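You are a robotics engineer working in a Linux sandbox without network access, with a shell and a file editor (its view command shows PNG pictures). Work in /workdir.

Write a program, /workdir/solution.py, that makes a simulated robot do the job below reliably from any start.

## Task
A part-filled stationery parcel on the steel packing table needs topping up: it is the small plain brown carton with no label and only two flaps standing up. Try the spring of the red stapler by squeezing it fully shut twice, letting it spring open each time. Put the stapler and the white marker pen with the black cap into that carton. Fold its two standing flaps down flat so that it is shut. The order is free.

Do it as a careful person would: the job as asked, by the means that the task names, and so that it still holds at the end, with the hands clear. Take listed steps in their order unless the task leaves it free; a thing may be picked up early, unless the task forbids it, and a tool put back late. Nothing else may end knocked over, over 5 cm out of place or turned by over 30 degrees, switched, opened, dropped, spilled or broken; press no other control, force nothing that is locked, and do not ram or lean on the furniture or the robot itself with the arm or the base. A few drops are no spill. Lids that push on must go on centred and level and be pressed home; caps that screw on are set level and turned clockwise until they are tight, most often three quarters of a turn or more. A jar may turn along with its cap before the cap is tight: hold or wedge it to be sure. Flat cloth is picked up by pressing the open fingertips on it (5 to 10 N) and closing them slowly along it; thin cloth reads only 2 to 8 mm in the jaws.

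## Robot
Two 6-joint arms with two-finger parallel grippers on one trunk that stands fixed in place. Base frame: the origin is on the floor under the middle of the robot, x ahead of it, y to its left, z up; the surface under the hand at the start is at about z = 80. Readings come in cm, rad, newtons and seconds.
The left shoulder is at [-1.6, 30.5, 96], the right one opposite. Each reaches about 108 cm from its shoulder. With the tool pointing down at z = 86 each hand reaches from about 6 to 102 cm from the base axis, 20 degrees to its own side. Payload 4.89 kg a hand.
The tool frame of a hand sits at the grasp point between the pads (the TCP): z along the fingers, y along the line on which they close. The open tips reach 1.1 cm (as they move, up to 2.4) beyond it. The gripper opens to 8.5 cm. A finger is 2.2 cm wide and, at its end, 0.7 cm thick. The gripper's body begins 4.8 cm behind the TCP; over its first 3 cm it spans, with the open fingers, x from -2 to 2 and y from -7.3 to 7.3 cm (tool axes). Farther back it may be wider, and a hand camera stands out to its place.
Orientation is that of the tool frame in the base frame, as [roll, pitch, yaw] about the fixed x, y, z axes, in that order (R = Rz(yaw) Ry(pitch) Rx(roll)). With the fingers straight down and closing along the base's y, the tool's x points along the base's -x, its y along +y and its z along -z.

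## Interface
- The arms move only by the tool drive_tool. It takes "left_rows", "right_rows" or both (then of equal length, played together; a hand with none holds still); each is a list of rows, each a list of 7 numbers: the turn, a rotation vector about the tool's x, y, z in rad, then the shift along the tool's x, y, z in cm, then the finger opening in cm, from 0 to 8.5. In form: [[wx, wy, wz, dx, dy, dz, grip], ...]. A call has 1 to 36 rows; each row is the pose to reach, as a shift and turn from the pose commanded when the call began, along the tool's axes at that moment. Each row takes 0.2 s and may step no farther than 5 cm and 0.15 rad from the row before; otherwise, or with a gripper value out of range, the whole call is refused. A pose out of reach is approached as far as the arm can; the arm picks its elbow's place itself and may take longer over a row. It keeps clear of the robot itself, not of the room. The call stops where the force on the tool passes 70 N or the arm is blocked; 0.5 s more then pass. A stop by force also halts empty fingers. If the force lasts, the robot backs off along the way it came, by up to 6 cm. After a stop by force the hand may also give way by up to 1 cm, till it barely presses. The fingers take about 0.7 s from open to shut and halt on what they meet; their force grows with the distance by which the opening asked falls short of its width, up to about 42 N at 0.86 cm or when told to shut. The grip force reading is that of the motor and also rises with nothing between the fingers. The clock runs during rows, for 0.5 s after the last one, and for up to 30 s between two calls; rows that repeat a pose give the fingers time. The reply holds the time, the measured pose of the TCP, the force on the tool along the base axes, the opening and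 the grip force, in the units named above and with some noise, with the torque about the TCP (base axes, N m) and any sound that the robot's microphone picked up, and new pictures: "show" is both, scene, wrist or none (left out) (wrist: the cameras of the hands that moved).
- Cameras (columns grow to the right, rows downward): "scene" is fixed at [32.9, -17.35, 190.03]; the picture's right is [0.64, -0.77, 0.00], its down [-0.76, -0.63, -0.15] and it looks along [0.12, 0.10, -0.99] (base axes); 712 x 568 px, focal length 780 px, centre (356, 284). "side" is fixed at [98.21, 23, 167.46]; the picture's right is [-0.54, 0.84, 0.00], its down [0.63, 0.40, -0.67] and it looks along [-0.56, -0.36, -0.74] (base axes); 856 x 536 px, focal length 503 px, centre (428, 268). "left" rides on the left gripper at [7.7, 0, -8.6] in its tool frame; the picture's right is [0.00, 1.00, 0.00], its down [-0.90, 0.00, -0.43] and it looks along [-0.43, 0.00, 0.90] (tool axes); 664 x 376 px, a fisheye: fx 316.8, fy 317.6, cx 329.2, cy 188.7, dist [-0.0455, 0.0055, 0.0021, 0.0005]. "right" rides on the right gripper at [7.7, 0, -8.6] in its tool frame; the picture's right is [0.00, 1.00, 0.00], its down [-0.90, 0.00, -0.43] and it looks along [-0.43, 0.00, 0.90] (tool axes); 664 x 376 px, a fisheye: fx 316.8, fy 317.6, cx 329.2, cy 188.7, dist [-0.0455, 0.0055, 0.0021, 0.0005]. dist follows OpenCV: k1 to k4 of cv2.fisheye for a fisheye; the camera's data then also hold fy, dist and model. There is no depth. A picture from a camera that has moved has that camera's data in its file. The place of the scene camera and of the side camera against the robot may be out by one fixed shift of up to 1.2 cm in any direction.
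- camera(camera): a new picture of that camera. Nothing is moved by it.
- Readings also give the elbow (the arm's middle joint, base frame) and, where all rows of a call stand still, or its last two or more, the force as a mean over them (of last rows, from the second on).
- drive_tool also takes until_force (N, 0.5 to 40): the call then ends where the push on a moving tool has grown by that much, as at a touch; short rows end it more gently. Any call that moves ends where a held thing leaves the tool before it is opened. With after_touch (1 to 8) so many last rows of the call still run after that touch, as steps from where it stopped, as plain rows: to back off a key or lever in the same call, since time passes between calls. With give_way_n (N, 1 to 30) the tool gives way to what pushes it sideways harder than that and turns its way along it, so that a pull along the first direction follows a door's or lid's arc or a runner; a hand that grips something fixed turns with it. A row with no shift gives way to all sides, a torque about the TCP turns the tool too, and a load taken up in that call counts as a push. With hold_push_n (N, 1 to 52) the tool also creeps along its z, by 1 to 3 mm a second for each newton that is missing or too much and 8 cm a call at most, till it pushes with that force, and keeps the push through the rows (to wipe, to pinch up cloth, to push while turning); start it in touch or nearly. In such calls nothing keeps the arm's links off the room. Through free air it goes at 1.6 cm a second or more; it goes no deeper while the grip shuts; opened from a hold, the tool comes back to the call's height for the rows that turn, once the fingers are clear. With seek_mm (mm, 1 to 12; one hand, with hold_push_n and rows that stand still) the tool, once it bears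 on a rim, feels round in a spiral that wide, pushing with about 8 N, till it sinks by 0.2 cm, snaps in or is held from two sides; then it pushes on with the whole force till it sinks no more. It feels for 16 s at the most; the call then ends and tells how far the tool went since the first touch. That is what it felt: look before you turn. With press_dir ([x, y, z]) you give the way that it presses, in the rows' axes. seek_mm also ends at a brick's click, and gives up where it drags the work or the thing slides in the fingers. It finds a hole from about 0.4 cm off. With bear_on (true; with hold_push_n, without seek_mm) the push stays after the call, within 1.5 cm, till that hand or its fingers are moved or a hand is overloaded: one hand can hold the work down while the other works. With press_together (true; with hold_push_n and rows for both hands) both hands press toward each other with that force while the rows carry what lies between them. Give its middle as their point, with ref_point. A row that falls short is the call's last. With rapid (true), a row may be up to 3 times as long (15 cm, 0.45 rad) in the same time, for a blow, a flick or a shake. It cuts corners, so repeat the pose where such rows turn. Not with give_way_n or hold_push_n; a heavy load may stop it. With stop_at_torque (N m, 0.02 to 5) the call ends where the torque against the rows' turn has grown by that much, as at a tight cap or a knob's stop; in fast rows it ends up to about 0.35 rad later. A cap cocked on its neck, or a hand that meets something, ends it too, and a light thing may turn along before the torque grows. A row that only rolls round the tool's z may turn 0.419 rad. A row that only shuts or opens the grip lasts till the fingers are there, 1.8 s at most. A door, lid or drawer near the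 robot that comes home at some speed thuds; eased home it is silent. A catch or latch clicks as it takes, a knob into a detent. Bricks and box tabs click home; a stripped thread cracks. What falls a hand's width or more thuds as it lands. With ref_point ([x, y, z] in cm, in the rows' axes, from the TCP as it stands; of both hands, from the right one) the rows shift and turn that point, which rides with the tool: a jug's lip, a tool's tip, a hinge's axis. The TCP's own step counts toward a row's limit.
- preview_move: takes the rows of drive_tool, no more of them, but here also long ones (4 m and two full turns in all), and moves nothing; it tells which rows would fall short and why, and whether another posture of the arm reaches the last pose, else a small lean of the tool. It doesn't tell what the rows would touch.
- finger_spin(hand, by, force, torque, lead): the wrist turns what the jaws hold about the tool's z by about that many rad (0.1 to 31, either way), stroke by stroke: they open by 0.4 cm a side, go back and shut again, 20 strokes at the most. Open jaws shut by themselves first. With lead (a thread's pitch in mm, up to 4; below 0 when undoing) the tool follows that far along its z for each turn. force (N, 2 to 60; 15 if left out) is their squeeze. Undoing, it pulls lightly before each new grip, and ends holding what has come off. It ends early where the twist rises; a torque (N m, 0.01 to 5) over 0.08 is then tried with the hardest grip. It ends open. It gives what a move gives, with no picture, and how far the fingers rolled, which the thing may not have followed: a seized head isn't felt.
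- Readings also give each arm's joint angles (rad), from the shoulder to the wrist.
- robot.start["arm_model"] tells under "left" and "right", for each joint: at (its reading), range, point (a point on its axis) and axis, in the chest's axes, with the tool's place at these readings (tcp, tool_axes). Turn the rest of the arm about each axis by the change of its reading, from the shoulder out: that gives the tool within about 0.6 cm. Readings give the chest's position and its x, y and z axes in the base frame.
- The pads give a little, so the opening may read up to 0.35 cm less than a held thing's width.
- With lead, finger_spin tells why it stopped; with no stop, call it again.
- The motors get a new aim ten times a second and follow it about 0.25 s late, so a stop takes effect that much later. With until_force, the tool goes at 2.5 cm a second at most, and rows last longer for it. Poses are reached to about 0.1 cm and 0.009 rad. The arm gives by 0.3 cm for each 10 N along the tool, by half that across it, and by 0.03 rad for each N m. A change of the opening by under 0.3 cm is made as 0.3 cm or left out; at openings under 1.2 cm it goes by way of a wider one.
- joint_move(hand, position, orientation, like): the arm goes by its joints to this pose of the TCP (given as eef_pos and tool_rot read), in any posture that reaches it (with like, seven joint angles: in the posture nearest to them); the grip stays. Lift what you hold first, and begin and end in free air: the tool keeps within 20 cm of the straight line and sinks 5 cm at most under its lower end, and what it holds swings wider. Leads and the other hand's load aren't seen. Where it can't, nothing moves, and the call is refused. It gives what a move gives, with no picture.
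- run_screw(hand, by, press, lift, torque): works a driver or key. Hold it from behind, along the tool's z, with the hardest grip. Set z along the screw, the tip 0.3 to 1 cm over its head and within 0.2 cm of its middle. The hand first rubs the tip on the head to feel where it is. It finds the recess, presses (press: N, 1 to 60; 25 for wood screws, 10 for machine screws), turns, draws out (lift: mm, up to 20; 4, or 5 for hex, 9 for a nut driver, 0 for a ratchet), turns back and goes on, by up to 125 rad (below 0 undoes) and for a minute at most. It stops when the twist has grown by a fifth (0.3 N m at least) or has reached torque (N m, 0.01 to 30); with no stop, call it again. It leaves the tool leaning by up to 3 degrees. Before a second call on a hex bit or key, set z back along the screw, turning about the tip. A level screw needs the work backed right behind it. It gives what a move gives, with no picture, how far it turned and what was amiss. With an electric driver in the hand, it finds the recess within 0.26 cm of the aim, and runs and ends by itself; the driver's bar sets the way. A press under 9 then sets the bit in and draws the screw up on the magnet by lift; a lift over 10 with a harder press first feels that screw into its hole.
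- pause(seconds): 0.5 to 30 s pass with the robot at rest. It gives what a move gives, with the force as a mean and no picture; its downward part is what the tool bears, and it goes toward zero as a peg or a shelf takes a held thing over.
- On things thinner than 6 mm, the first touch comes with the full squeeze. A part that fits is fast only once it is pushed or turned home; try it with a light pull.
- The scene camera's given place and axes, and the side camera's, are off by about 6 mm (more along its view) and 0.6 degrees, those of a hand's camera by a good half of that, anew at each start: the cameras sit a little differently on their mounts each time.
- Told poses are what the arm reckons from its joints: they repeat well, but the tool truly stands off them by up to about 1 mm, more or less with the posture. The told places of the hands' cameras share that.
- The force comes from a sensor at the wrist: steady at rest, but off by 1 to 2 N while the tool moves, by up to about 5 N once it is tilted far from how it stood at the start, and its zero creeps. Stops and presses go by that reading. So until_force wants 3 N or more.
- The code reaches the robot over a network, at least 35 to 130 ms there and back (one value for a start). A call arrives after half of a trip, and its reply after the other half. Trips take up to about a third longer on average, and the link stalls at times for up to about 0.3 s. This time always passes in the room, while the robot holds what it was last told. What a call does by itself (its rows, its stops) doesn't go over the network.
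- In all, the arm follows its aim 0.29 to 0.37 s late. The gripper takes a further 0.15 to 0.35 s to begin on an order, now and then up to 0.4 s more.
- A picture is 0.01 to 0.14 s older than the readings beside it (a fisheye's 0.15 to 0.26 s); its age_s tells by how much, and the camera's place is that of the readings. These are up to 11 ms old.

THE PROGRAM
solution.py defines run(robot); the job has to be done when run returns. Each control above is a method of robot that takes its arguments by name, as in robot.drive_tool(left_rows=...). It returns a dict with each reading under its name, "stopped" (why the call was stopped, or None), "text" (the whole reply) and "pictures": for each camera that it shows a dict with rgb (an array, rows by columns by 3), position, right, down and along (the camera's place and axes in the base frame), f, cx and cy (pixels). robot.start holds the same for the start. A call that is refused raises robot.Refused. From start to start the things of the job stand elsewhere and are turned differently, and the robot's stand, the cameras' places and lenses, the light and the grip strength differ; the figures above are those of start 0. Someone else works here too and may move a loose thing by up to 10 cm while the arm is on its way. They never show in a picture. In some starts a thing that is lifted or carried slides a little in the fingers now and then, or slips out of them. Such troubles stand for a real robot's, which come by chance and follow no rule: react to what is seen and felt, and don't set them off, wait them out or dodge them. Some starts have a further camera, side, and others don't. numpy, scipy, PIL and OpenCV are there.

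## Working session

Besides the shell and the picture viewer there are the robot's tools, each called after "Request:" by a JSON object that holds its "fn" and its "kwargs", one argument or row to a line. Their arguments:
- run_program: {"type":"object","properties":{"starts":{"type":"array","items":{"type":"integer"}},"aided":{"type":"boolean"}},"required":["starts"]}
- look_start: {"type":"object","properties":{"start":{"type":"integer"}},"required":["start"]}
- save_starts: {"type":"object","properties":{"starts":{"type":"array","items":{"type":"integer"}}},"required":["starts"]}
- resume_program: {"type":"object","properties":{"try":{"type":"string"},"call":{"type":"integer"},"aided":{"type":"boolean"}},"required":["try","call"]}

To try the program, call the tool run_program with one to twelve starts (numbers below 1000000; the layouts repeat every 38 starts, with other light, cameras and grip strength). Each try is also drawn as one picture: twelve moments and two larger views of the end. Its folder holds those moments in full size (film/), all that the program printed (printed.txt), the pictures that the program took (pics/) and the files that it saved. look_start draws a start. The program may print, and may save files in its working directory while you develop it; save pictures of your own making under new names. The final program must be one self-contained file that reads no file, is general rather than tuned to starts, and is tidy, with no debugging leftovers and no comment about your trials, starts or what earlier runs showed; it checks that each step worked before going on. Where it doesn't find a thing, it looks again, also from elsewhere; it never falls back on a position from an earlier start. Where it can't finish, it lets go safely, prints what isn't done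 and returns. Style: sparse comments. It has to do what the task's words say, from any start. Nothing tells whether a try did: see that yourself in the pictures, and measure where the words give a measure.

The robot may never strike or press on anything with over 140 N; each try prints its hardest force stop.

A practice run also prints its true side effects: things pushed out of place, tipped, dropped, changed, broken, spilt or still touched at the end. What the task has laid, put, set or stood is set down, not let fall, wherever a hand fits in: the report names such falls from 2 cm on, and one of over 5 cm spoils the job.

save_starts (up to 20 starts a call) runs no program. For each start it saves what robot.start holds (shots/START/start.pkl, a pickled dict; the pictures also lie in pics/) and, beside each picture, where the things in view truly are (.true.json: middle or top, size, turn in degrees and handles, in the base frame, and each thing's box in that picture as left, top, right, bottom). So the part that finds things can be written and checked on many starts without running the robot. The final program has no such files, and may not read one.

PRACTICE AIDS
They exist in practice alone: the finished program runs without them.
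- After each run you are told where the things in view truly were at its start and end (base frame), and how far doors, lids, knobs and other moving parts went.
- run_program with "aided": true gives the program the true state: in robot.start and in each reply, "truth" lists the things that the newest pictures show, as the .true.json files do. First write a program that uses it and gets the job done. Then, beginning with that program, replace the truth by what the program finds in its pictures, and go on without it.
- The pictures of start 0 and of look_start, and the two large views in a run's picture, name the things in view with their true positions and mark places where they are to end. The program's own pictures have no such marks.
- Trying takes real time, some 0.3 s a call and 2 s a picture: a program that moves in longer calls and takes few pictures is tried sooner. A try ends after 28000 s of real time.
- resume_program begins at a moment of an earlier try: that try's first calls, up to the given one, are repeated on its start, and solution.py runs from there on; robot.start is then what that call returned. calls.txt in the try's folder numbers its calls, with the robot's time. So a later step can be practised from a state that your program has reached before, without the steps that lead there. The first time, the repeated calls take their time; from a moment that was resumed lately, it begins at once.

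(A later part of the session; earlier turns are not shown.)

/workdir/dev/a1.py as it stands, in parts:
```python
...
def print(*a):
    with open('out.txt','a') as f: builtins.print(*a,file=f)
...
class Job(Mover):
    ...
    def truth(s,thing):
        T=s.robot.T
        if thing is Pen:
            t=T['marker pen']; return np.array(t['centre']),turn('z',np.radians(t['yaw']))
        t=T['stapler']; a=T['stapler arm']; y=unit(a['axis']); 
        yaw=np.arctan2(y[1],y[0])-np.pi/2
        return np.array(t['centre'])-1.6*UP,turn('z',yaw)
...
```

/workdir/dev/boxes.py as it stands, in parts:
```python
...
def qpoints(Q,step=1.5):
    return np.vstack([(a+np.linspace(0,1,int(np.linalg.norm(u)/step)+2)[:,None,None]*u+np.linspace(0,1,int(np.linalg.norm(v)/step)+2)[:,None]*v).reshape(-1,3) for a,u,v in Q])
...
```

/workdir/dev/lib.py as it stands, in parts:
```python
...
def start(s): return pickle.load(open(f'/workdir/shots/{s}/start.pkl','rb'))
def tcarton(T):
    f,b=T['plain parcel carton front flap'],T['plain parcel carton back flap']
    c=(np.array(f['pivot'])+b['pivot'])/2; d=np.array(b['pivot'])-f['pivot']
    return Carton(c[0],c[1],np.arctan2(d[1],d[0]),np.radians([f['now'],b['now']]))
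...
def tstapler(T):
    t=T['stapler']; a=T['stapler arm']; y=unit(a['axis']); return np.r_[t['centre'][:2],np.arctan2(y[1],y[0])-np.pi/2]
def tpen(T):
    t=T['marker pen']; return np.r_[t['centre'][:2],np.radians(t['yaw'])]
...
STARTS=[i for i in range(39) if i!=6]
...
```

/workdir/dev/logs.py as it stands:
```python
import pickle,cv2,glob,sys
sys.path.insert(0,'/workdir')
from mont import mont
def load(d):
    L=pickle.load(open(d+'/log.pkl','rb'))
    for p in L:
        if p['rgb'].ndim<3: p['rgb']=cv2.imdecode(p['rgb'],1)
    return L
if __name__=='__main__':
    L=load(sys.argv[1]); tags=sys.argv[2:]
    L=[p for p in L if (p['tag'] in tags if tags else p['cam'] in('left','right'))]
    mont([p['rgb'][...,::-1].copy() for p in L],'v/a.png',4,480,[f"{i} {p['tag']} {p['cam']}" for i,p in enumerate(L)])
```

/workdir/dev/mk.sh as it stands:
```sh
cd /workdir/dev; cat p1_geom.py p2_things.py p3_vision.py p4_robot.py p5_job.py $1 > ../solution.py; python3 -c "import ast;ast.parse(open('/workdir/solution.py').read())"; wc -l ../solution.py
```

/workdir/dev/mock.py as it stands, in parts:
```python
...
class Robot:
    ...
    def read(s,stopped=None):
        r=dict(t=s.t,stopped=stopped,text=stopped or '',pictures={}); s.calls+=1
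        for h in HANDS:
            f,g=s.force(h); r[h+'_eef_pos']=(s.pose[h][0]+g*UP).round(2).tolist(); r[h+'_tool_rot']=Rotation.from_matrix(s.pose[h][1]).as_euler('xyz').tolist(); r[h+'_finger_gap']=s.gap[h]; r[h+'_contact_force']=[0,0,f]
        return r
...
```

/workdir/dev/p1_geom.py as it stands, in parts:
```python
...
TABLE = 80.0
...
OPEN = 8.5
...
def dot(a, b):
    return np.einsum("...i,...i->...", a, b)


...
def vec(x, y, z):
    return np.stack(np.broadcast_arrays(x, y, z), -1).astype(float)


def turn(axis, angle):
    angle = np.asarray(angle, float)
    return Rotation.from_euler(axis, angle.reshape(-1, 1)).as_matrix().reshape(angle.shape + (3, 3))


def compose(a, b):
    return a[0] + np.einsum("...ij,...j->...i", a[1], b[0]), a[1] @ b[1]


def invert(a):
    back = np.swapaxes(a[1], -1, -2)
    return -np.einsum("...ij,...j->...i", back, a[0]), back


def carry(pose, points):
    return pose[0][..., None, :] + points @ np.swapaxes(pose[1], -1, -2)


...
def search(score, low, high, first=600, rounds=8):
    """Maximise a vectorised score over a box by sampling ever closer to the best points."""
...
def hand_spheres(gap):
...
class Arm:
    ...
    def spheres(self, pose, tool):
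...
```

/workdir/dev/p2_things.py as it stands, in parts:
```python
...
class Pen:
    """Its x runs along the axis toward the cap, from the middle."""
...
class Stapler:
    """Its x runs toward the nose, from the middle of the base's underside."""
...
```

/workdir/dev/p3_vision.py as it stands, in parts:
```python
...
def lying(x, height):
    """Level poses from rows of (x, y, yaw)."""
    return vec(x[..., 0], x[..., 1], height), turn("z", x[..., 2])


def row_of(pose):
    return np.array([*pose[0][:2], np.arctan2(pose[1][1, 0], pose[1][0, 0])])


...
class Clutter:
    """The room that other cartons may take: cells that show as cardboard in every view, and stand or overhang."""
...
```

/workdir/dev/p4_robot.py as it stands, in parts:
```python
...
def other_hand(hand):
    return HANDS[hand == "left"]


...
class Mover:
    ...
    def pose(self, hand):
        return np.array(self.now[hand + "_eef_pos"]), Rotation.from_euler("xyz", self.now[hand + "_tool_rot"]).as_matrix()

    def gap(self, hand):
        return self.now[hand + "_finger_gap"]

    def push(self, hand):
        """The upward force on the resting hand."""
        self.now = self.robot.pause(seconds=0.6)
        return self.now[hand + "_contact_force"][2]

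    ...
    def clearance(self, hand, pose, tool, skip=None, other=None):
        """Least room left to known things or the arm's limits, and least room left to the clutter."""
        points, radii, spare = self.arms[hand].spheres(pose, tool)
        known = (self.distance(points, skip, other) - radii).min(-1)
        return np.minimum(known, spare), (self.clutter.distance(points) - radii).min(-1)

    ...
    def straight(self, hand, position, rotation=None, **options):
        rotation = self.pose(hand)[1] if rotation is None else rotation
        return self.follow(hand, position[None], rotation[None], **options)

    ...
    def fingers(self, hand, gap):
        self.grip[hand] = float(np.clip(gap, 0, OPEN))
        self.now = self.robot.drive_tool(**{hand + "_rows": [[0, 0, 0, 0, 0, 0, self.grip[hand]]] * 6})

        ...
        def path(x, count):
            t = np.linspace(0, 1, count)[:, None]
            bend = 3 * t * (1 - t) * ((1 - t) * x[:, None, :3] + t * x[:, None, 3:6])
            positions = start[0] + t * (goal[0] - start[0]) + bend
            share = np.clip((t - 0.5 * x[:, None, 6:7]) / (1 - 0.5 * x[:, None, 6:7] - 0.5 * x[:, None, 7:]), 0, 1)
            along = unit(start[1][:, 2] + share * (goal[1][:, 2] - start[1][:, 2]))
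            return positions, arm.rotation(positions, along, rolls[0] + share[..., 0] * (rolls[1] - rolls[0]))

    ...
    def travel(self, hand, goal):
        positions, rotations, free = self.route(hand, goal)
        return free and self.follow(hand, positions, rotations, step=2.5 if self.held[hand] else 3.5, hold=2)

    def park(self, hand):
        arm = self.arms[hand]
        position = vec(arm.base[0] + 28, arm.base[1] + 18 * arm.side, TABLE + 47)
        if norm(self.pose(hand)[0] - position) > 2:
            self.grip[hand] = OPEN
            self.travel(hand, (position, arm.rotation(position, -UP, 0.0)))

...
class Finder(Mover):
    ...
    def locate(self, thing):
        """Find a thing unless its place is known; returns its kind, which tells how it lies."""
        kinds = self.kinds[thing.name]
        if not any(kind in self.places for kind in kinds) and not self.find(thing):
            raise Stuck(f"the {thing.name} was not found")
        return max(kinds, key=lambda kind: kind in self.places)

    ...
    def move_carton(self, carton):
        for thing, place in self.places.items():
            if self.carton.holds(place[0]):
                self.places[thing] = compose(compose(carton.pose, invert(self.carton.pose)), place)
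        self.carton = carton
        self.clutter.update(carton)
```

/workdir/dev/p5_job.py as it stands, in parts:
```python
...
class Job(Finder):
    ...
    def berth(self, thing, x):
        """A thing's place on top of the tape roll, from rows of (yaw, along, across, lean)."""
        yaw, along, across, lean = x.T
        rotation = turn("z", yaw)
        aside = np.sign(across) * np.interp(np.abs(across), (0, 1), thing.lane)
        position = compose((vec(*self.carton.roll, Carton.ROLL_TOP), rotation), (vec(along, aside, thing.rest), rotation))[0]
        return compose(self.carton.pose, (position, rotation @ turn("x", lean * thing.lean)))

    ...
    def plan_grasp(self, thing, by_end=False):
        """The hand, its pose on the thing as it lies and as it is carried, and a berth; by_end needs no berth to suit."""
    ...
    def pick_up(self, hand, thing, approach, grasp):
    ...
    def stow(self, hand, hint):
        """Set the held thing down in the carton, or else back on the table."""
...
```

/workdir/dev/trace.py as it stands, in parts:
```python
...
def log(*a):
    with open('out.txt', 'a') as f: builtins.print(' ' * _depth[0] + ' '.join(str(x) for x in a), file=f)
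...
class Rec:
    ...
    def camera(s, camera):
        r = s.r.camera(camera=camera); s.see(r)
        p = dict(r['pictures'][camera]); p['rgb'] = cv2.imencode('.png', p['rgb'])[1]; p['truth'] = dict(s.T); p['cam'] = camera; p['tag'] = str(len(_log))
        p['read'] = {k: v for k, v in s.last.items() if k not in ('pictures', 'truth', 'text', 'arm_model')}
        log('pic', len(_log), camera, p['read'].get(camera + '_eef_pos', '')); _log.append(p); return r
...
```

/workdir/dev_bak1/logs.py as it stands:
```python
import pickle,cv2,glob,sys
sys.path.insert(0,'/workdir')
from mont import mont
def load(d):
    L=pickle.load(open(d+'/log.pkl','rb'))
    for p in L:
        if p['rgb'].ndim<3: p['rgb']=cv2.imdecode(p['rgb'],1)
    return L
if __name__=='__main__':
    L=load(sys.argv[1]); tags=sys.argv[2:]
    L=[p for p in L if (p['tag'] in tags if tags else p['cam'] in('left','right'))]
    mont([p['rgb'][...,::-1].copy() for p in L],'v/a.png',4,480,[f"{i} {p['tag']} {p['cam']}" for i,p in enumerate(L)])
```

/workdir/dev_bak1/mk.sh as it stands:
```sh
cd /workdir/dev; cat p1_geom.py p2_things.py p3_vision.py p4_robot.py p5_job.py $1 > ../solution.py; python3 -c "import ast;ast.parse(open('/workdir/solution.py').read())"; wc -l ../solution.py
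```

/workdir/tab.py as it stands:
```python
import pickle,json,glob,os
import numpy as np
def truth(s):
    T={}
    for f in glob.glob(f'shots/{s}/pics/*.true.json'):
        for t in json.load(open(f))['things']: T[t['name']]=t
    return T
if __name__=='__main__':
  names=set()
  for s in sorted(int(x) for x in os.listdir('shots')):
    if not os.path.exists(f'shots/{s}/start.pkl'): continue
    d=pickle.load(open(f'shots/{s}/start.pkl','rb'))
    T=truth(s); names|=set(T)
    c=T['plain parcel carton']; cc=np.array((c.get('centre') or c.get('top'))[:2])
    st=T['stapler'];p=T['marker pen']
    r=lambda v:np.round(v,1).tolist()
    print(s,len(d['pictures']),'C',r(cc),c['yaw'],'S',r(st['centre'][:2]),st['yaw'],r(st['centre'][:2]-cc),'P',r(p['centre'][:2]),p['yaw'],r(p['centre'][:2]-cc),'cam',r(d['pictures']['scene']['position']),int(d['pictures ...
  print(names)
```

```bash
cd /workdir; sed -n 62,96p solution.py; sed -n 320,351p solution.py; sed -n 520,604p solution.py; cat dev/ed.py dev/all.sh dev/scen.sh; nproc
```

```text
def carry(pose, points):
    return pose[0][..., None, :] + points @ np.swapaxes(pose[1], -1, -2)


def angle_between(a, b):
    return float(Rotation.from_matrix(a.T @ b).magnitude())


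def chain(a, b, count, radius):
    """Spheres (x, y, z, radius) in a row from a to b."""
    return np.column_stack([np.linspace(a, b, count), np.full(count, radius)])


def segment_distance(points, a, b):
    t = np.clip((points - a) @ (b - a) / ((b - a) @ (b - a)), 0, 1)
    return norm(points - a - t[..., None] * (b - a))


def search(score, low, high, first=600, rounds=8):
    """Maximise a vectorised score over a box by sampling ever closer to the best points."""
    low, high = np.array(low, float), np.array(high, float)
    tried = RNG.uniform(low, high, (first, len(low)))
    value = score(tried)
    for spread in np.geomspace(0.1, 0.004, rounds):
        best = np.argsort(-value)[:16]
        a, b, c = tried[best][RNG.integers(len(best), size=(3, 160))]
        new = a + RNG.uniform(0, 0.8, (160, 1)) ** 2 * (b - c) + RNG.normal(size=a.shape) * spread * (high - low)
        new = np.clip(new, low, high)
        tried, value = np.vstack([tried[best], new]), np.r_[value[best], score(new)]
    return tried[value.argmax()], float(value.max())


# ---------------------------------------------------------------- the robot's shape


def lying(x, height):
    """Level poses from rows of (x, y, yaw)."""
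    return vec(x[..., 0], x[..., 1], height), turn("z", x[..., 2])


def row_of(pose):
    return np.array([*pose[0][:2], np.arctan2(pose[1][1, 0], pose[1][0, 0])])


def peaks(candidates, values, apart, count):
    """The best candidates that lie apart from each other."""
    found = []
    while len(found) < count and len(values):
        found.append(candidates[values.argmax()])
        far = norm(candidates[:, :2] - found[-1][:2]) > apart
        candidates, values = candidates[far], values[far]
    return found


def work_area(step):
    return np.mgrid[NEAREST[0]:FARTHEST[0]:step, NEAREST[1]:FARTHEST[1]:step].reshape(2, -1).T


def with_yaws(places, yaws):
    return np.column_stack([np.repeat(places, len(yaws), 0), np.tile(yaws, len(places))])


def in_parts(score, x):
    return np.concatenate([score(x[i:i + 3000]) for i in range(0, len(x), 3000)] or [[]])




class Patch:
    """A red patch of a picture, by how far its outline reaches in each direction as seen from the camera."""

    def __init__(self, view, contour):
        rays = view.rays(contour)
        self.view, self.middle = view, unit(rays.min(0) + rays.max(0))
        first = unit(np.cross(self.middle, view.axes[0]))
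        ways = turn("z", np.linspace(0, 2 * np.pi, 32, endpoint=False))[:, :2, 0] @ [first, np.cross(self.middle, first)]
        reach = rays @ ways.T / (rays @ self.middle)[:, None]
        outermost = contour[reach.argmax(0)]
        self.ways, self.reach = ways, reach.max(0) + 0.5 / view.focal[0]
        self.whole = np.isfinite(sample(view.light, outermost + 0.5) + sample(view.light, outermost - 1.5))

    def score(self, kind, pose):
        """How well the stapler's cover at these poses fills the outline; at most 1."""
        points = carry(pose, kind.cover) - self.view.position
        depth = np.maximum(points @ self.middle, 1)
        distance = depth.mean(-1, keepdims=True)
        error = ((points @ self.ways.T / depth[..., None]).max(-2) - self.reach) * distance / (0.22 + distance / 400)
        match = 1 / (1 + error ** 2) - 0.02 * np.clip(-error, 0, 20)
        value = np.where(self.whole | (error < 0), match, np.maximum(match, 0.4)).mean(-1)
        if kind.base is None:
            return value
        on, beyond = (self.view.look(self.view.light, carry(pose, line)) for line in kind.base)
        return value + 0.25 * (squash(beyond - on, 0.2).mean(-1) - 0.75)

    def place(self, height):
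        eye = self.view.position
        return (eye + self.middle * (height - eye[2]) / min(self.middle[2], -0.05))[:2]


def red_patches(view):
    """Red patches, and pink ones that reach into glare, which bleaches the stapler."""
    patches = []
    for level, bleached in ((0.22, 0), (0.12, 0.05), (0.06, 0.05)):
        mask = cv2.morphologyEx((view.red > level).astype(np.uint8), cv2.MORPH_OPEN, np.ones((3, 3)))
        for contour in sorted(cv2.findContours(mask, cv2.RETR_EXTERNAL, cv2.CHAIN_APPROX_NONE)[0], key=cv2.contourArea)[-8:]:
            x, y, width, height = cv2.boundingRect(contour)
            if cv2.contourArea(contour) > 150 and view.glare[y:y + height, x:x + width].mean() >= bleached:
                patches.append(Patch(view, contour[:, 0].astype(float)))
    return patches


def spot_staplers(view, kind, height):
    """Places (x, y, yaw) where the stapler may be at this height, with their scores."""
    found, centre = [], (kind.cover.min(0) + kind.cover.max(0)) / 2

    def rows(x):
        return x - (turn("z", x[..., 2]) @ centre) * [1, 1, 0]

    for patch in red_patches(view):
        middle = patch.place(height + centre[2])
        x, value = search(lambda x: patch.score(kind, lying(rows(x), height)), [*middle - 2.5, -np.pi], [*middle + 2.5, np.pi], 1000)
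        found.append((rows(x), value))
    return found


def packed_stapler(view, carton):
    height = TABLE + Carton.ROLL_TOP
    found = [(lying(x, height), value) for x, value in spot_staplers(view, Stapler, height)]
    return max([item for item in found if carton.holds(item[0][0])], key=second, default=(None, 0))


def spot(view, thing):
    """The places where a thing may be, the likeliest first."""
    found = spot_cartons(view) if thing is Carton else spot_dark(view, thing) if thing.dark_spot else spot_staplers(view, thing, TABLE)
    return [x for x, value in sorted(found, key=second, reverse=True) if value > thing.faint]


def refit(view, thing, guess):
    """The best place (x, y, yaw) of a thing on the table close to the guess, and its score."""
    patches, span = red_patches(view), np.array([2.0, 2.0, 0.2])

    def score(x):
        if thing.dark_spot:
            return dark_score(view, thing, x)
        return np.max([np.zeros(len(x))] + [patch.score(thing, lying(x, TABLE)) for patch in patches], 0)

    return search(score, guess - span, guess + span, 2000)


def packed(view, thing, carton):
    return (packed_pen if thing is Pen else packed_stapler)(view, carton)
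def sub(f,*pairs):
    p='/workdir/dev/'+f; s=open(p).read()
    for a,b in zip(pairs[::2],pairs[1::2]):
        assert s.count(a)==1,(s.count(a),a)
        s=s.replace(a,b)
    open(p,'w').write(s)
def between(f,a,b,new):
    p='/workdir/dev/'+f; s=open(p).read(); i=s.index(a); j=s.index(b,i) if b else len(s)
    open(p,'w').write(s[:i]+new+s[j:])
cd /workdir
# usage: all.sh "starts" scenario...
S=$1; shift; X="$*"
for s in $S; do echo "$s $X"; done | sed 's/ *$//' | xargs -P2 -L1 sh -c 'OMP_NUM_THREADS=1 python3 dev/mock.py "$@" 2>&1 | grep -v "EVENT\|^Done" | tail -3 | tr "\n" " " | sed "s/presses 2 in .True, True. flaps .1.6 1.6./ok/; s/\/tmp\/mock//; s/\.0\([],]\)/\1/g; s/\[[^]]*\] ok/ok/; s/calls [0-9]* pics [0-9]*//" | cut -c1-230; echo' _
cd /workdir
printf '%s\n' "0 movemarker movestapler" "26 latemarker latestapler" "36 farmarker farstapler" "1 slipmarker slipstapler" "3 fallmarker fallstapler" "7 inmarker instapler" "8 carton" "9 block1" "10 block" "11 blind" "12 wrongway" "14 hidden" "15 flap" "16 gonemarker" "17 gonecarton" | xargs -P2 -L1 sh -c 'python3 dev/mock.py "$@" 2>&1 | grep -v EVENT | tail -4 | tr "\n" " " | cut -c1-330; echo' _
2
```

```bash
cd /workdir; cat > dev/sq.py <<'E'

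NOSE = np.array([[0.0, 0, -1], [-1, 0, 0], [0, 1, 0]])
def plan_meeting(self, hand):
    thing, grasp = self.held[hand]
    helper, tool, jaws = other_hand(hand), self.tool(hand), hand_spheres(OPEN)
    first, last = self.homes[Stapler.name], self.homes[Pen.name]

    def poses(x):
        share, height, yaw, pitch, roll, swing = np.moveaxis(x, -1, 0)
        rotation = turn("z", yaw) @ turn("y", pitch) @ turn("x", roll)
        lowest = (rotation[..., 2, :] @ thing.spheres[:, :3].T - thing.spheres[:, 3]).min(-1)
        spot = first + share[..., None] * (last - first)
        place = vec(spot[..., 0], spot[..., 1], TABLE + height - lowest), rotation
        position, rotation = compose(place, (vec(4.8, 0, 2.9), turn("z", swing) @ NOSE @ turn("z", np.pi * flip)))
        return place, (position - 11 * rotation[..., 2], rotation), (position, rotation)

    def room(x):
        place, ready, bite = poses(x)
        hold = compose(place, grasp)
        known, clutter = np.min([self.clearance(hand, hold, tool)] + [self.clearance(helper, p, jaws) for p in (ready, bite)], 0)
        a, ra, _ = self.arms[hand].spheres(hold, hand_spheres(self.gap(hand)))
        b, rb, _ = self.arms[helper].spheres(bite, jaws)
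        apart = (np.sqrt(dot(a, a)[:, :, None] + dot(b, b)[:, None] - 2 * a @ np.swapaxes(b, 1, 2)) - ra[:, None] - rb).min((1, 2))
        floor = np.minimum((a[..., 2] - ra).min(1), (b[..., 2] - rb).min(1)) - TABLE
        trunk = np.minimum((a[:, :-16, 0] - ra[:-16]).min(1), (b[:, :-16, 0] - rb[:-16]).min(1) - 11 * np.maximum(bite[1][:, 0, 2], 0)) - 10
        return known, clutter, apart, floor, trunk, place[0][:, 2] - TABLE

    def score(x):
        known, clutter, apart, floor, trunk, height = room(x)
        return np.min([np.full(len(x), 1.0), known / 4, apart / 3, floor / 4, trunk / 3], 0) + 0.1 * np.minimum(clutter, 3) - 0.02 * height - 0.1 * np.abs(x[:, 0] - 0.5)

    options = []
    for flip in (0, 1):
        x, value = search(score, (0, 2, -np.pi, -1.0, -1.0, -1.6), (1, 12, np.pi, 0.2, 1.0, 1.6), 1500, 12)
        options.append(((poses(x), x, np.ravel(room(x[None]))), value))
    return max(options, key=second)[0]
Job.plan_meeting = plan_meeting
E
cat > dev/m1.py <<'E'
import sys,time; sys.path.insert(0,'/workdir/dev'); sys.path.insert(0,'/workdir')
import lib; from lib import *
exec(open('/workdir/dev/sq.py').read(), lib.__dict__)
import boxes
class R: pass
for s in [int(a) for a in sys.argv[1:]] or STARTS[:37]:
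    st=start(s); T=truth(s); r=R(); r.start=st; j=Job(r); j.move_carton(tcarton(T))
    j.homes={'stapler':tstapler(T),'marker':tpen(T)}; j.places[Stapler]=lying(tstapler(T),80)
    j.places[Pen]=j.berth(Pen,np.array([0.62,0,1,0.]))
    Q=boxes.room(s)
    class C:
        def distance(self,p): return ndimage.map_coordinates(F,np.moveaxis((p-Clutter.CORNER)/2,-1,0),order=1,mode='nearest')-1
    g=Clutter().grid; m=np.zeros(g.shape[:3],bool); q=np.round((boxes.qpoints(Q)-Clutter.CORNER)/2).astype(int); q=q[((q>=0)&(q<m.shape)).all(1)]; m[tuple(q.T)]=1; F=2*ndimage.distance_transform_edt(~m); j.clutter=C()
    hand,ap,gr,hint=j.plan_grasp(Stapler); j.held[hand]=(Stapler,gr); j.now=dict(st); j.now[hand+'_finger_gap']=3.6; del j.places[Stapler]
    t=time.time(); (pl,ready,bite),x,room=j.plan_meeting(hand)
    print(s,hand[0],'at %.1f camx %.0f'%(gr[0][0],gr[1][0,0]),x,room,'A',compose(pl,gr)[1][:,2],'B',bite[1][:,2],'%.1f'%(time.time()-t))
E
OMP_NUM_THREADS=1 python3 dev/m1.py
```

```text
0 l at 0.4 camx -1 [ 0.5   2.13  2.07 -0.32  0.94  0.77] [ 4.99  5.71  2.76  4.01 12.28  4.78] A [-0.75 -0.29 -0.59] B [ 0.61 -0.25 -0.75] 0.9
1 l at 0.4 camx -1 [ 0.39  2.92 -1.87 -0.9   1.    0.79] [ 3.88  4.07  2.88  4.09 18.27  8.68] A [ 0.69 -0.62 -0.38] B [-0.37  0.09 -0.92] 1.0
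2 l at 0.3 camx -1 [ 0.5   2.    2.2  -0.34  0.61  0.97] [ 5.06 15.32  2.66  3.6   5.42  4.43] A [-0.56 -0.2  -0.8 ] B [ 0.76  0.1  -0.64] 1.1
3 l at 1.0 camx -1 [ 0.57  2.16  2.33 -0.4   0.89  0.77] [3.54 4.27 2.63 4.8  4.84 5.22] A [-0.71 -0.38 -0.59] B [ 0.63 -0.03 -0.78] 1.3
4 r at 1.3 camx -1 [ 0.43  2.04  1.25 -0.24 -1.   -0.8 ] [4.36 3.52 2.48 3.32 6.07 4.38] A [ 0.85 -0.11 -0.52] B [-0.53 -0.38 -0.75] 1.3
5 l at -0.1 camx 1 [ 0.32  5.28 -1.32 -0.72  0.86  0.65] [ 4.11  3.93  3.26  6.5  11.85 10.07] A [ 0.85 -0.3  -0.43] B [-0.45  0.19 -0.87] 1.3
7 r at 1.3 camx -1 [ 0.49  2.01  1.9  -0.13 -0.92 -0.83] [ 2.07 16.53  1.39  1.89 13.5   3.59] A [ 0.78  0.1  -0.61] B [-0.23 -0.7  -0.67] 1.2
8 l at 0.0 camx 1 [ 0.5   4.69  3.14 -0.99  1.    0.55] [ 4.01  7.68  3.43  8.48 18.36 10.83] A [-0.52 -0.83 -0.19] B [ 0.1   0.28 -0.95] 1.2
9 l at 0.3 camx -1 [ 0.49  2.03  2.04 -0.29  0.96  0.69] [4.18 9.7  2.73 3.69 5.96 4.58] A [-0.76 -0.3  -0.57] B [ 0.59 -0.36 -0.72] 1.0
10 l at 0.7 camx -1 [ 0.35  2.26  2.39 -0.31  0.97  0.78] [5.9  7.65 2.68 4.17 6.08 4.93] A [-0.64 -0.53 -0.56] B [ 0.64 -0.05 -0.77] 1.4
11 l at 0.1 camx -1 [ 0.12  7.73 -1.05 -1.   -0.99 -0.49] [ 3.47  3.09  2.51  9.99 34.88 13.9 ] A [-0.53 -0.75 -0.4 ] B [ 0.15  0.26 -0.96] 1.3
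12 r at 1.8 camx 1 [ 0.5   3.75  1.25 -0.07 -1.   -0.79] [5.44 4.93 2.32 3.1  9.29 5.05] A [ 0.87  0.07 -0.49] B [-0.57 -0.51 -0.64] 1.2
13 l at 0.7 camx -1 [ 0.34  2.38  1.57 -0.42  0.72  0.78] [4.01 4.99 2.78 4.89 6.32 5.34] A [-0.66  0.26 -0.71] B [ 0.53 -0.47 -0.71] 0.8
14 l at 0.3 camx -1 [ 0.6   2.5  -1.04 -0.91  0.81  0.6 ] [3.88 4.91 2.67 7.11 3.01 8.15] A [ 0.87 -0.05 -0.5 ] B [-0.43 -0.05 -0.9 ] 0.9
15 l at 0.1 camx -1 [ 0.35  2.08  2.16 -0.28  1.    0.62] [ 3.66 10.79  2.66  3.6   7.17  4.64] A [-0.72 -0.43 -0.55] B [ 0.62 -0.36 -0.7 ] 0.7
16 r at 0.3 camx -1 [ 0.5   2.    1.76 -0.21  0.55  1.03] [ 6.23  3.6   1.51  2.02 10.35  3.58] A [-0.48 -0.18 -0.86] B [ 0.79 -0.27 -0.54] 0.8
17 l at 0.0 camx -1 [ 0.4   2.42 -2.21 -0.27 -0.7  -1.02] [ 3.59 11.24  2.5   3.34  5.34  4.5 ] A [-0.55  0.33 -0.77] B [ 0.74 -0.1  -0.67] 0.7
18 l at 0.2 camx -1 [ 0.4   4.76  2.27 -0.09  0.79  0.98] [ 3.74 11.34  2.65  3.86  4.7   5.9 ] A [-0.51 -0.49 -0.71] B [ 0.77 -0.01 -0.64] 0.7
19 l at 1.9 camx -1 [ 0.53  3.59 -0.41 -0.61  0.74  0.77] [2.79 3.37 1.94 8.18 3.27 7.65] A [ 0.6   0.47 -0.65] B [-0.5  -0.35 -0.79] 0.8
20 l at 0.2 camx -1 [ 0.48  2.19  1.74 -0.38  0.73  1.  ] [4.41 8.24 2.61 4.43 6.54 4.97] A [-0.68  0.05 -0.73] B [ 0.67 -0.18 -0.72] 0.8
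21 r at 0.1 camx 1 [ 0.09  2.03  1.17 -0.33 -0.93 -0.64] [ 4.61  7.    3.39  4.05 11.32  4.77] A [ 0.86  0.01 -0.5 ] B [-0.56 -0.42 -0.72] 0.8
22 l at 0.4 camx -1 [ 0.3   2.38  2.66 -0.27  0.99  0.65] [3.85 3.26 2.84 3.83 8.82 4.82] A [-0.47 -0.69 -0.55] B [ 0.72 -0.   -0.7 ] 0.7
23 r at -0.1 camx 1 [ 0.5   2.    1.87 -0.36 -0.71 -1.07] [ 4.08  4.99  3.51  4.   18.14  4.65] A [ 0.51  0.55 -0.66] B [-0.56 -0.43 -0.71] 0.8
24 l at 0.6 camx -1 [ 0.52  2.    2.37 -0.29  0.99  0.79] [ 6.04 11.04  2.82  3.75  4.63  4.59] A [-0.66 -0.52 -0.54] B [ 0.63 -0.07 -0.77] 0.8
25 r at 1.4 camx 1 [ 0.49  3.3   1.34 -0.19 -0.95 -0.79] [5.44 4.82 2.64 3.82 5.32 5.23] A [ 0.84  0.22 -0.49] B [-0.54 -0.48 -0.7 ] 0.8
26 l at -0.1 camx 1 [ 0.47  4.54 -2.5  -0.84  0.99  0.9 ] [ 4.05  8.91  3.54  8.28  9.75 10.04] A [ 0.1  -0.96 -0.26] B [-0.32  0.3  -0.9 ] 0.8
27 l at 0.2 camx -1 [ 0.56  2.51  2.51 -0.3   0.99  0.97] [ 4.4  10.82  2.69  4.21  3.97  5.17] A [-0.54 -0.63 -0.55] B [ 0.54  0.17 -0.83] 0.7
28 l at 0.4 camx -1 [ 0.5   2.    2.1  -0.31  0.89  0.78] [4.82 7.42 2.82 3.76 8.72 4.59] A [-0.74 -0.28 -0.62] B [ 0.64 -0.21 -0.74] 0.7
29 r at 1.4 camx -1 [ 0.5   2.    1.54 -0.33 -0.47 -0.78] [3.76 7.97 2.39 3.22 6.02 4.22] A [ 0.46  0.29 -0.84] B [-0.65 -0.55 -0.53] 0.8
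30 l at 0.6 camx -1 [ 0.29  2.48  2.56 -0.3   0.67  0.79] [6.23 5.69 2.71 3.65 7.49 4.72] A [-0.48 -0.43 -0.77] B [ 0.76  0.17 -0.63] 0.8
31 l at -0.1 camx 1 [ 0.5   5.98 -3.14 -0.93  0.96  0.56] [ 4.02  6.52  3.51 10.01 18.14 11.85] A [-0.53 -0.81 -0.24] B [ 0.15  0.31 -0.94] 0.8
32 r at 0.3 camx 1 [ 0.49  2.   -0.35 -0.42  0.26  0.75] [4.5  3.79 3.29 4.   9.78 4.65] A [ 0.57  0.06 -0.82] B [-0.79 -0.41 -0.46] 0.8
33 l at -0.6 camx -1 [ 0.5   2.    2.45 -0.28  0.76  0.57] [3.09 5.98 2.3  3.1  7.31 4.23] A [-0.45 -0.51 -0.73] B [ 0.79 -0.14 -0.59] 0.8
34 l at -0.5 camx -1 [ 0.12  2.   -0.97 -0.82  1.    1.15] [ 2.4   3.36  1.78  5.59 14.58  7.4 ] A [ 0.79  0.29 -0.55] B [-0.25 -0.51 -0.82] 0.8
35 l at 0.1 camx -1 [ 0.38  8.3  -1.21 -0.95 -0.78 -0.49] [ 3.39  7.26  2.51 10.01 24.58 14.09] A [-0.48 -0.71 -0.52] B [ 0.23  0.35 -0.91] 0.8
36 r at 0.5 camx -1 [ 0.5   2.05  2.73 -0.13  0.9   0.98] [ 4.1  11.62  1.32  1.84  2.36  3.57] A [-0.11 -0.77 -0.63] B [ 0.64  0.29 -0.72] 1.0
37 l at 0.1 camx -1 [ 0.11  3.58 -2.61  0.16 -1.   -0.68] [-0.04  6.37  2.42  1.01  4.87  5.45] A [-0.23  0.83 -0.51] B [ 0.91  0.14 -0.4 ] 0.9
```

```bash
cd /workdir; cat > dev/x1.py <<'E'

def work(self):
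    self.locate(Carton)
    for thing in (Pen, Stapler):
        self.homes[thing.name] = row_of(self.places[self.locate(thing)])
    for _ in range(4):
        self.locate(Stapler)
        hand, approach, grasp, hint = self.plan_grasp(Stapler)
        if self.pick_up(hand, Stapler, approach, grasp): break
    helper = other_hand(hand)
    (place, ready, bite), x, room = self.plan_meeting(hand)
    log('meeting', hand, x, room)
    def show(tag, pic=False):
        self.push(helper)
        n = self.now; R = self.pose(helper)[1]
        s = ''
        if pic:
            self.robot.camera(camera=helper); T = self.robot.T
            s = 'now %s c %s tilt %s' % (T['stapler arm']['now'], T['stapler']['centre'], T['stapler']['tilt'])
            a = T['stapler arm']; P = compose(self.pose(hand), invert(grasp))
            s += ' pivot %s handle %s' % (carry(invert(P), np.array([a['pivot']]))[0], carry(invert(P), np.array(a['handles']))[0])
        log(tag, 'gap', n[helper + '_finger_gap'], 'gf', n[helper + '_gripper_force'], 'FB', np.array(n[helper + '_contact_force']) @ place[1], 'FA', np.array(n[hand + '_contact_force']) @ place[1], 'gapA', n[hand + '_finger_gap'], s)
    log(self.travel(hand, compose(place, grasp)))
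    self.places[Stapler] = place
    self.grip[helper] = OPEN
    log(self.travel(helper, ready)); show('ready', True)
    log(self.straight(helper, *bite, step=0.6, until_force=5)); show('in', True)
    self.straight(helper, bite[0] + 0.75 * place[1][:, 2], bite[1], step=0.3); show('up')
    for g in (7.0, 6.5, 5.8, 5.2, 4.8):
        self.fingers(helper, g); show(g, g in (5.8, 4.8))
    self.fingers(helper, 0); show('shut', True)
    self.fingers(helper, 5.2); show('5.2', True)
    self.fingers(helper, OPEN); show('open', True)
    self.fingers(helper, 0); show('shut', True)
    self.fingers(helper, OPEN); show('open', True)
    self.fingers(helper, 5.2); show('5.2', True)
    self.fingers(helper, OPEN)
    self.straight(helper, *bite, step=0.3)
    self.straight(helper, *ready, step=1.0)
    self.fingers(helper, 5.2); show('empty 5.2', True)
    self.park(helper)
    del self.places[Stapler]
    self.stow(hand, hint)
Job.work = work
E
sh dev/mk.sh "sq.py trace.py x1.py"
```

```text
1466 ../solution.py
```

Request:
{"fn": "run_program", "kwargs": {
  "starts": [0,21],
  "aided": true
}}

```text
start 0: the program ran to its end; ended at 211 s after 88 calls; force stops 0; side effects: none; picture: runs/028_start0/film.png
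truly, at the start (base frame, cm): stapler arm middle [50.3, 3.1, 84.1], turned to -0.0 degrees (shut 0.0, open 9.0); stapler middle [50.2, 3.0, 81.6], turned 63.0 degrees; plain parcel carton top [55.7, -19.5, 80.6], turned -86.0 degrees; marker pen middle [61.7, 19.2, 80.9], turned 16.0 degrees; plain parcel carton front flap middle [46.2, -20.2, 104.8], turned to 1.7 degrees (shut 90.0, open -10.0); plain parcel carton back flap middle [65.0, -18.8, 104.8], turned to 3.4 degrees (shut 90.0, open -10.0); plain parcel carton left flap middle [55.0, -11.0, 95.6], turned to 168.0 degrees (shut 90.0, open -10.0); plain parcel carton right flap middle [56.4, -28.0, 95.6], turned to 168.0 degrees (shut 90.0, open -10.0); long parcel carton left flap middle [53.2, -57.9, 104.9], turned to 1.4 degrees (shut 90.0, open -10.0)
truly, at the end (base frame, cm): stapler arm middle [56.4, -19.4, 89.7], turned to -0.0 degrees (shut 0.0, open 9.0); stapler middle [56.2, -19.3, 87.2], turned -31.0 degrees; marker pen middle [61.7, 19.2, 80.9], turned 16.0 degrees; plain parcel carton front flap middle [46.2, -20.2, 104.8], turned to 1.7 degrees (shut 90.0, open -10.0); plain parcel carton back flap middle [65.0, -18.8, 104.8], turned to 3.4 degrees (shut 90.0, open -10.0); long parcel carton front flap middle [42.8, -67.5, 104.7], turned to -10.0 degrees (shut 90.0, open -10.0); long parcel carton left flap middle [53.2, -57.9, 104.9], turned to 1.4 degrees (shut 90.0, open -10.0); long parcel carton right flap middle [54.6, -75.4, 104.9], turned to 0.0 degrees (shut 90.0, open -10.0); long parcel carton back flap middle [64.7, -65.7, 104.8], turned to -7.0 degrees (shut 90.0, open -10.0)
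truly, parts that move: stapler arm turns from 0 (shut) to 9 (open) degrees: -0 at the start, -0 to 9 on the way, -0 at the end; plain parcel carton front flap turns from 90 (shut) to -10 (open) degrees: 1.7 at the start, 1.7 to 1.7 on the way, 1.7 at the end; plain parcel carton back flap turns from 90 (shut) to -10 (open) degrees: 3.4 at the start, 3.4 to 3.4 on the way, 3.4 at the end; plain parcel carton left flap turns from 90 (shut) to -10 (open) degrees: 168 at the start, 168 to 168 on the way, 168 at the end; plain parcel carton right flap turns from 90 (shut) to -10 (open) degrees: 168 at the start, 168 to 168 on the way, 168 at the end; long parcel carton left flap turns from 90 (shut) to -10 (open) degrees: 1.4 at the start, 1.4 to 1.4 on the way, 1.4 at the end; long parcel carton front flap turns from 90 (shut) to -10 (open) degrees: -10 at the start, -10 to -10 on the way, -10 at the end; long parcel carton right flap turns from 90 (shut) to -10 (open) degrees: 0 at the start, 0 to 0 on the way, 0 at the end
Not done: squeeze the stapler twice, pack the marker, pack the stapler, fold the flaps shut

start 21: the program ran to its end; ended at 207 s after 87 calls; force stops 0; side effects: none; picture: runs/028_start21/film.png
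truly, at the start (base frame, cm): stapler arm middle [55.3, 11.8, 84.1], turned to -0.0 degrees (shut 0.0, open 9.0); stapler middle [55.4, 11.7, 81.6], turned 123.0 degrees; plain parcel carton top [58.1, -22.9, 80.6], turned -86.0 degrees; marker pen middle [62.5, -3.4, 80.9], turned -29.0 degrees; plain parcel carton front flap middle [48.6, -23.6, 104.8], turned to 1.7 degrees (shut 90.0, open -10.0); plain parcel carton back flap middle [67.4, -22.2, 104.8], turned to 3.4 degrees (shut 90.0, open -10.0); plain parcel carton right flap middle [58.8, -31.4, 95.6], turned to 168.0 degrees (shut 90.0, open -10.0); plain parcel carton left flap middle [57.4, -14.4, 95.6], turned to 168.0 degrees (shut 90.0, open -10.0); plain parcel carton middle [58.1, -22.9, 90.1], turned -86.0 degrees
truly, at the end (base frame, cm): stapler arm middle [57.7, -22.9, 89.7], turned to -0.0 degrees (shut 0.0, open 9.0); stapler middle [57.6, -23.0, 87.2], turned 48.0 degrees; marker pen middle [62.5, -3.4, 80.9], turned -29.0 degrees; plain parcel carton front flap middle [48.6, -23.6, 104.8], turned to 1.7 degrees (shut 90.0, open -10.0); plain parcel carton back flap middle [67.4, -22.2, 104.8], turned to 3.4 degrees (shut 90.0, open -10.0); long parcel carton front flap middle [45.2, -71.0, 104.7], turned to -10.0 degrees (shut 90.0, open -10.0); long parcel carton left flap middle [55.6, -61.4, 104.9], turned to 1.4 degrees (shut 90.0, open -10.0); long parcel carton right flap middle [57.0, -78.9, 104.9], turned to 0.0 degrees (shut 90.0, open -10.0); long parcel carton back flap middle [67.1, -69.2, 104.8], turned to -7.0 degrees (shut 90.0, open -10.0)
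truly, parts that move: stapler arm turns from 0 (shut) to 9 (open) degrees: -0 at the start, -0 to 9 on the way, -0 at the end; plain parcel carton front flap turns from 90 (shut) to -10 (open) degrees: 1.7 at the start, 1.7 to 1.7 on the way, 1.7 at the end; plain parcel carton back flap turns from 90 (shut) to -10 (open) degrees: 3.4 at the start, 3.4 to 3.4 on the way, 3.4 at the end; plain parcel carton right flap turns from 90 (shut) to -10 (open) degrees: 168 at the start, 168 to 168 on the way, 168 at the end; plain parcel carton left flap turns from 90 (shut) to -10 (open) degrees: 168 at the start, 168 to 168 on the way, 168 at the end; long parcel carton front flap turns from 90 (shut) to -10 (open) degrees: -10 at the start, -10 to -10 on the way, -10 at the end; long parcel carton left flap turns from 90 (shut) to -10 (open) degrees: 1.4 at the start, 1.4 to 1.4 on the way, 1.4 at the end; long parcel carton right flap turns from 90 (shut) to -10 (open) degrees: 0 at the start, 0 to 0 on the way, 0 at the end
Not done: squeeze the stapler twice, pack the marker, pack the stapler, fold the flaps shut
```

```bash
cd /workdir; for s in 0 21; do sed -n '/^meeting/,$p' runs/028_start$s/out.txt | grep -v "^pic\|^push\|^ *pic" | cut -c1-220 | head -50; done; ls runs/028_start0/pics | tail -30 | grep png | tr '\n' ' '
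```

```text
meeting left [ 0.01  5.98  0.52 -0.68 -1.   -0.89] [ 4.66  3.12  3.3   5.28  9.46 10.69]
True
True
# truth stapler [50.2, 3.0, 81.6] 63.0 -> [49.6, 4.5, 91.6] -150.0 65
ready gap 8.53 gf 0.1 FB [-0.15  0.23  0.34] FA [-0.92  4.39 -1.53] gapA 3.53 now -0.0 c [49.6, 4.5, 91.6] tilt 65 pivot [-5.51 -0.05  2.24] handle [4.44 0.01 5.5 ]
True
in gap 8.53 gf 0.0 FB [-0.09  0.16 -0.33] FA [-1.01  4.51 -1.45] gapA 3.53 now -0.0 c [49.6, 4.5, 91.6] tilt 65 pivot [-5.51 -0.05  2.24] handle [4.44 0.01 5.5 ]
up gap 8.53 gf 0.0 FB [-0.37  0.44  0.04] FA [-1.17  4.57 -1.59] gapA 3.53 
7.0 gap 7.06 gf 1.2 FB [ 0.71 -0.18 -2.75] FA [-1.79  5.19  0.52] gapA 3.53 
6.5 gap 6.59 gf 1.7 FB [ 0.83 -0.35 -2.96] FA [-1.7   5.47  1.52] gapA 3.53 
# truth stapler [49.6, 4.5, 91.6] -150.0 -> [49.2, 4.8, 91.8] -146.0 68
5.8 gap 5.87 gf 2.8 FB [ 1.75 -0.94 -4.07] FA [-2.28  5.63  2.42] gapA 3.53 now 3.6 c [49.2, 4.8, 91.8] tilt 68 pivot [-5.51 -0.03  2.25] handle [ 4.4  -0.06  5.44]
5.2 gap 5.33 gf 2.5 FB [ 2.81 -1.06 -4.64] FA [-3.31  5.74  3.16] gapA 3.53 
# truth stapler [49.2, 4.8, 91.8] -146.0 -> [48.9, 5.0, 91.9] -141.0 71
4.8 gap 4.68 gf 4.7 FB [ 2.75 -1.56 -3.42] FA [-4.05  6.26  1.75] gapA 3.53 now 8.2 c [48.9, 5.0, 91.9] tilt 71 pivot [-5.46 -0.08  2.27] handle [ 4.39 -0.05  5.45]
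! t=136 right [51.13, 7.26, 95.4] [3.3, 0.5, 0.5] 4.57 ['heard: thud']
shut gap 4.57 gf 41.1 FB [ 3.16 -0.88 -2.99] FA [-4.27  5.99  1.19] gapA 3.53 now 9.0 c [48.8, 5.0, 91.9] tilt 71 pivot [-5.46 -0.02  2.29] handle [4.45 0.02 5.4 ]
5.2 gap 5.33 gf 3.0 FB [ 0.64  0.01 -4.73] FA [-2.1   4.84  3.51] gapA 3.53 now 5.3 c [49.1, 4.9, 91.9] tilt 68 pivot [-5.48 -0.07  2.28] handle [ 4.37 -0.03  5.42]
# truth stapler [49.1, 4.9, 91.9] -144.0 -> [49.6, 4.5, 91.5] -151.0 65
open gap 8.5 gf 0.0 FB [-0.1   0.6  -0.35] FA [-0.81  4.96 -1.28] gapA 3.53 now -0.0 c [49.6, 4.5, 91.5] tilt 65 pivot [-5.49  0.01  2.31] handle [4.49 0.01 5.44]
! t=147 right [51.27, 7.22, 95.44] [3.6, 0.6, 4.4] 4.54 ['heard: thud']
# truth stapler [49.6, 4.5, 91.5] -151.0 -> [48.9, 5.0, 91.9] -141.0 70
shut gap 4.54 gf 41.5 FB [ 4.51 -1.91 -1.14] FA [-5.71  7.58 -0.61] gapA 3.53 now 9.0 c [48.9, 5.0, 91.9] tilt 70 pivot [-5.51  0.04  2.31] handle [ 4.35 -0.    5.38]
# truth stapler [48.9, 5.0, 91.9] -141.0 -> [49.6, 4.5, 91.5] -151.0 64
open gap 8.53 gf 0.0 FB [-0.24  0.52 -0.51] FA [-0.6   4.15 -1.43] gapA 3.53 now -0.0 c [49.6, 4.5, 91.5] tilt 64 pivot [-5.55 -0.    2.38] handle [4.39 0.01 5.35]
# truth stapler [49.6, 4.5, 91.5] -151.0 -> [49.2, 4.9, 91.8] -146.0 67
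5.2 gap 5.29 gf 2.7 FB [ 1.19 -0.27 -4.56] FA [-3.02  5.51  3.09] gapA 3.53 now 4.5 c [49.2, 4.9, 91.8] tilt 67 pivot [-5.53 -0.01  2.37] handle [ 4.48 -0.06  5.36]
# truth stapler [49.2, 4.9, 91.8] -146.0 -> [49.6, 4.5, 91.5] -151.0 64
empty 5.2 gap 5.18 gf 0.0 FB [-0.82  0.81 -0.14] FA [-0.91  5.   -1.08] gapA 3.53 now -0.0 c [49.6, 4.5, 91.5] tilt 64 pivot [-5.57 -0.02  2.38] handle [ 4.38 -0.    5.34]
> stow left [ 2.51 -0.5  -0.26 -0.88] t=174
 plan_berth left [ 2.51 -0.5  -0.26 -0.88] = (([ 56.48 -19.32  85.6 ]) 1.84)
 # truth stapler [49.6, 4.5, 91.5] -151.0 -> [56.3, -19.4, 103.8] -31.0 3
 fit_carton [ 55.7  -19.57   0.08] 11 0.50 = ([ 55.9  -19.58   0.07] 0.76 0.43)
 carton_still_there  = True
 ! t=194 left [56.59, -19.38, 90.77] [0.8, -1.2, 1.0] 3.53 ['stopped in row 14 (left hand): the force on the tool changed by as much as was asked; the ']
 straight left [ 56.52 -19.35  90.45] = False
 > let_go_inside left ([ 56.48 -19.32  85.6 ]) t=194
  # truth stapler [56.3, -19.4, 103.8] -31.0 -> [56.2, -19.3, 87.2] -31.0 0
  packed stapler = (([ 56.37 -19.4   85.6 ]) 0.89)
 < let_go_inside None
< stow None
> withdraw  t=203
< withdraw None
END carton [ 55.7  -19.57   0.08] [0.03 0.  ] {'left': array([-0.16,  0.28,  0.13]), 'right': array([0.06, 0.17, 0.08])} cpu 23
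meeting left [ 0.07  7.95 -3.   -0.13  0.77  0.33] [3.75 4.54 3.62 3.92 2.93 9.31]
True
True
# truth stapler [55.4, 11.7, 81.6] 123.0 -> [56.1, 11.8, 90.4] 7.0 45
ready gap 8.5 gf 0.0 FB [-1.47 -2.37 -1.36] FA [-2.7  -1.35 -1.57] gapA 3.55 now -0.0 c [56.1, 11.8, 90.4] tilt 45 pivot [-5.95  0.15  2.25] handle [ 3.94 -0.15  5.45]
True
in gap 8.5 gf 0.1 FB [-0.66 -2.39 -1.22] FA [-2.58 -1.3  -1.64] gapA 3.55 now -0.0 c [56.1, 11.8, 90.4] tilt 44 pivot [-5.94  0.16  2.24] handle [ 3.96 -0.07  5.52]
up gap 8.5 gf 0.1 FB [-0.33 -2.3  -1.36] FA [-2.66 -1.14 -1.78] gapA 3.55 
7.0 gap 7.1 gf 1.3 FB [ 0.42 -1.57 -3.76] FA [-3.69 -1.17  0.69] gapA 3.55 
6.5 gap 6.63 gf 1.5 FB [ 1.38 -1.38 -5.38] FA [-4.5  -1.67  1.18] gapA 3.55 
# truth stapler [56.1, 11.8, 90.4] 7.0 -> [56.2, 12.2, 90.7] 5.0 45
5.8 gap 5.97 gf 2.5 FB [ 1.37 -1.45 -5.59] FA [-4.87 -2.03  2.02] gapA 3.55 now 2.9 c [56.2, 12.2, 90.7] tilt 45 pivot [-5.98  0.14  2.29] handle [ 3.92 -0.1   5.43]
5.2 gap 5.34 gf 3.0 FB [ 2.32 -2.35 -6.3 ] FA [-5.13 -1.78  3.22] gapA 3.55 
! t=125 right [51.13, 12.56, 92.4] [-0.9, 0.3, -2.8] 4.95 ['stopped in row 4 (right hand): the held thing left the tool; the commanded pose is now the']
4.8 gap 5.03 gf 4.3 FB [ 1.07 -1.34 -2.12] FA [-3.92 -1.84 -0.03] gapA 3.55 now 5.5 c [56.2, 12.4, 90.9] tilt 45 pivot [-6.03  0.16  2.38] handle [ 3.98 -0.03  5.32]
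! t=128 right [51.08, 12.6, 92.57] [-2.8, 0.1, -1.0] 4.49 ['heard: thud']
shut gap 4.49 gf 26.6 FB [ 3.   -1.36 -0.49] FA [-5.43 -2.33 -2.79] gapA 3.51 now 9.0 c [56.3, 12.6, 91.1] tilt 45 pivot [-6.05  0.06  2.55] handle [ 3.97 -0.04  5.27]
5.2 gap 5.26 gf 1.5 FB [-3.   -1.92 -4.05] FA [-0.47 -0.86  1.62] gapA 3.51 now 4.4 c [56.2, 12.4, 90.9] tilt 44 pivot [-6.09  0.08  2.51] handle [ 3.96 -0.03  5.29]
# truth stapler [56.2, 12.4, 90.9] 6.0 -> [56.3, 12.0, 90.5] 9.0 44
open gap 8.46 gf 0.1 FB [-0.73 -1.72 -1.99] FA [-2.7  -1.35 -1.43] gapA 3.51 now -0.0 c [56.3, 12.0, 90.5] tilt 44 pivot [-6.12  0.06  2.51] handle [3.93 0.02 5.29]
! t=140 right [50.93, 12.57, 92.56] [-3.4, 0.9, -0.1] 4.45 ['heard: thud']
# truth stapler [56.3, 12.0, 90.5] 9.0 -> [56.4, 12.7, 91.1] 4.0 45
shut gap 4.45 gf 25.8 FB [ 3.08 -1.45  0.43] FA [-7.17 -1.85 -3.08] gapA 3.51 now 9.0 c [56.4, 12.7, 91.1] tilt 45 pivot [-6.1   0.06  2.65] handle [3.94 0.02 5.17]
# truth stapler [56.4, 12.7, 91.1] 4.0 -> [56.4, 12.0, 90.5] 10.0 43
open gap 8.5 gf 0.0 FB [-1.27 -1.34 -0.72] FA [-2.53 -1.02 -1.64] gapA 3.51 now -0.0 c [56.4, 12.0, 90.5] tilt 43 pivot [-6.12  0.05  2.65] handle [3.94 0.08 5.22]
# truth stapler [56.4, 12.0, 90.5] 10.0 -> [56.4, 12.4, 90.8] 8.0 44
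5.2 gap 5.3 gf 2.1 FB [ 0.59 -1.24 -3.68] FA [-4.57 -1.51  1.6 ] gapA 3.51 now 3.7 c [56.4, 12.4, 90.8] tilt 44 pivot [-6.18  0.08  2.65] handle [3.97 0.02 5.28]
# truth stapler [56.4, 12.4, 90.8] 8.0 -> [56.4, 12.0, 90.5] 10.0 43
empty 5.2 gap 5.19 gf 0.1 FB [-1.56 -1.78 -1.93] FA [-2.55 -1.09 -1.43] gapA 3.51 now -0.0 c [56.4, 12.0, 90.5] tilt 43 pivot [-6.14  0.06  2.64] handle [3.92 0.09 5.21]
> stow left [-2.38  0.5  -0.21  0.45] t=170
 plan_berth left [-2.38  0.5  -0.21  0.45] = (([ 57.5  -23.14  85.6 ]) 1.39)
 # truth stapler [56.4, 12.0, 90.5] 10.0 -> [57.6, -23.0, 104.2] 48.0 3
 fit_carton [ 58.09 -23.03   0.08] 11 0.50 = ([ 58.   -23.14   0.07] 0.47 0.37)
 carton_still_there  = True
 > let_go_inside left ([ 57.5  -23.14  85.6 ]) t=189
  # truth stapler [57.6, -23.0, 104.2] 48.0 -> [57.6, -23.0, 87.2] 48.0 0
  packed stapler = (([ 57.92 -22.86  85.6 ]) 0.89)
 < let_go_inside None
< stow None
> withdraw  t=198
< withdraw None
END carton [ 58.09 -23.03   0.08] [ 0.07 -0.05] {'left': array([0.15, 0.32, 0.15]), 'right': array([0.22, 0.16, 0.08])} cpu 22
034_left.png 037_left.png 048_right.png 052_right.png 063_right.png 069_right.png 072_right.png 076_right.png 079_right.png 083_right.png 086_right.png 089_right.png 096_right.png 102_left.png 109_left.png 
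```

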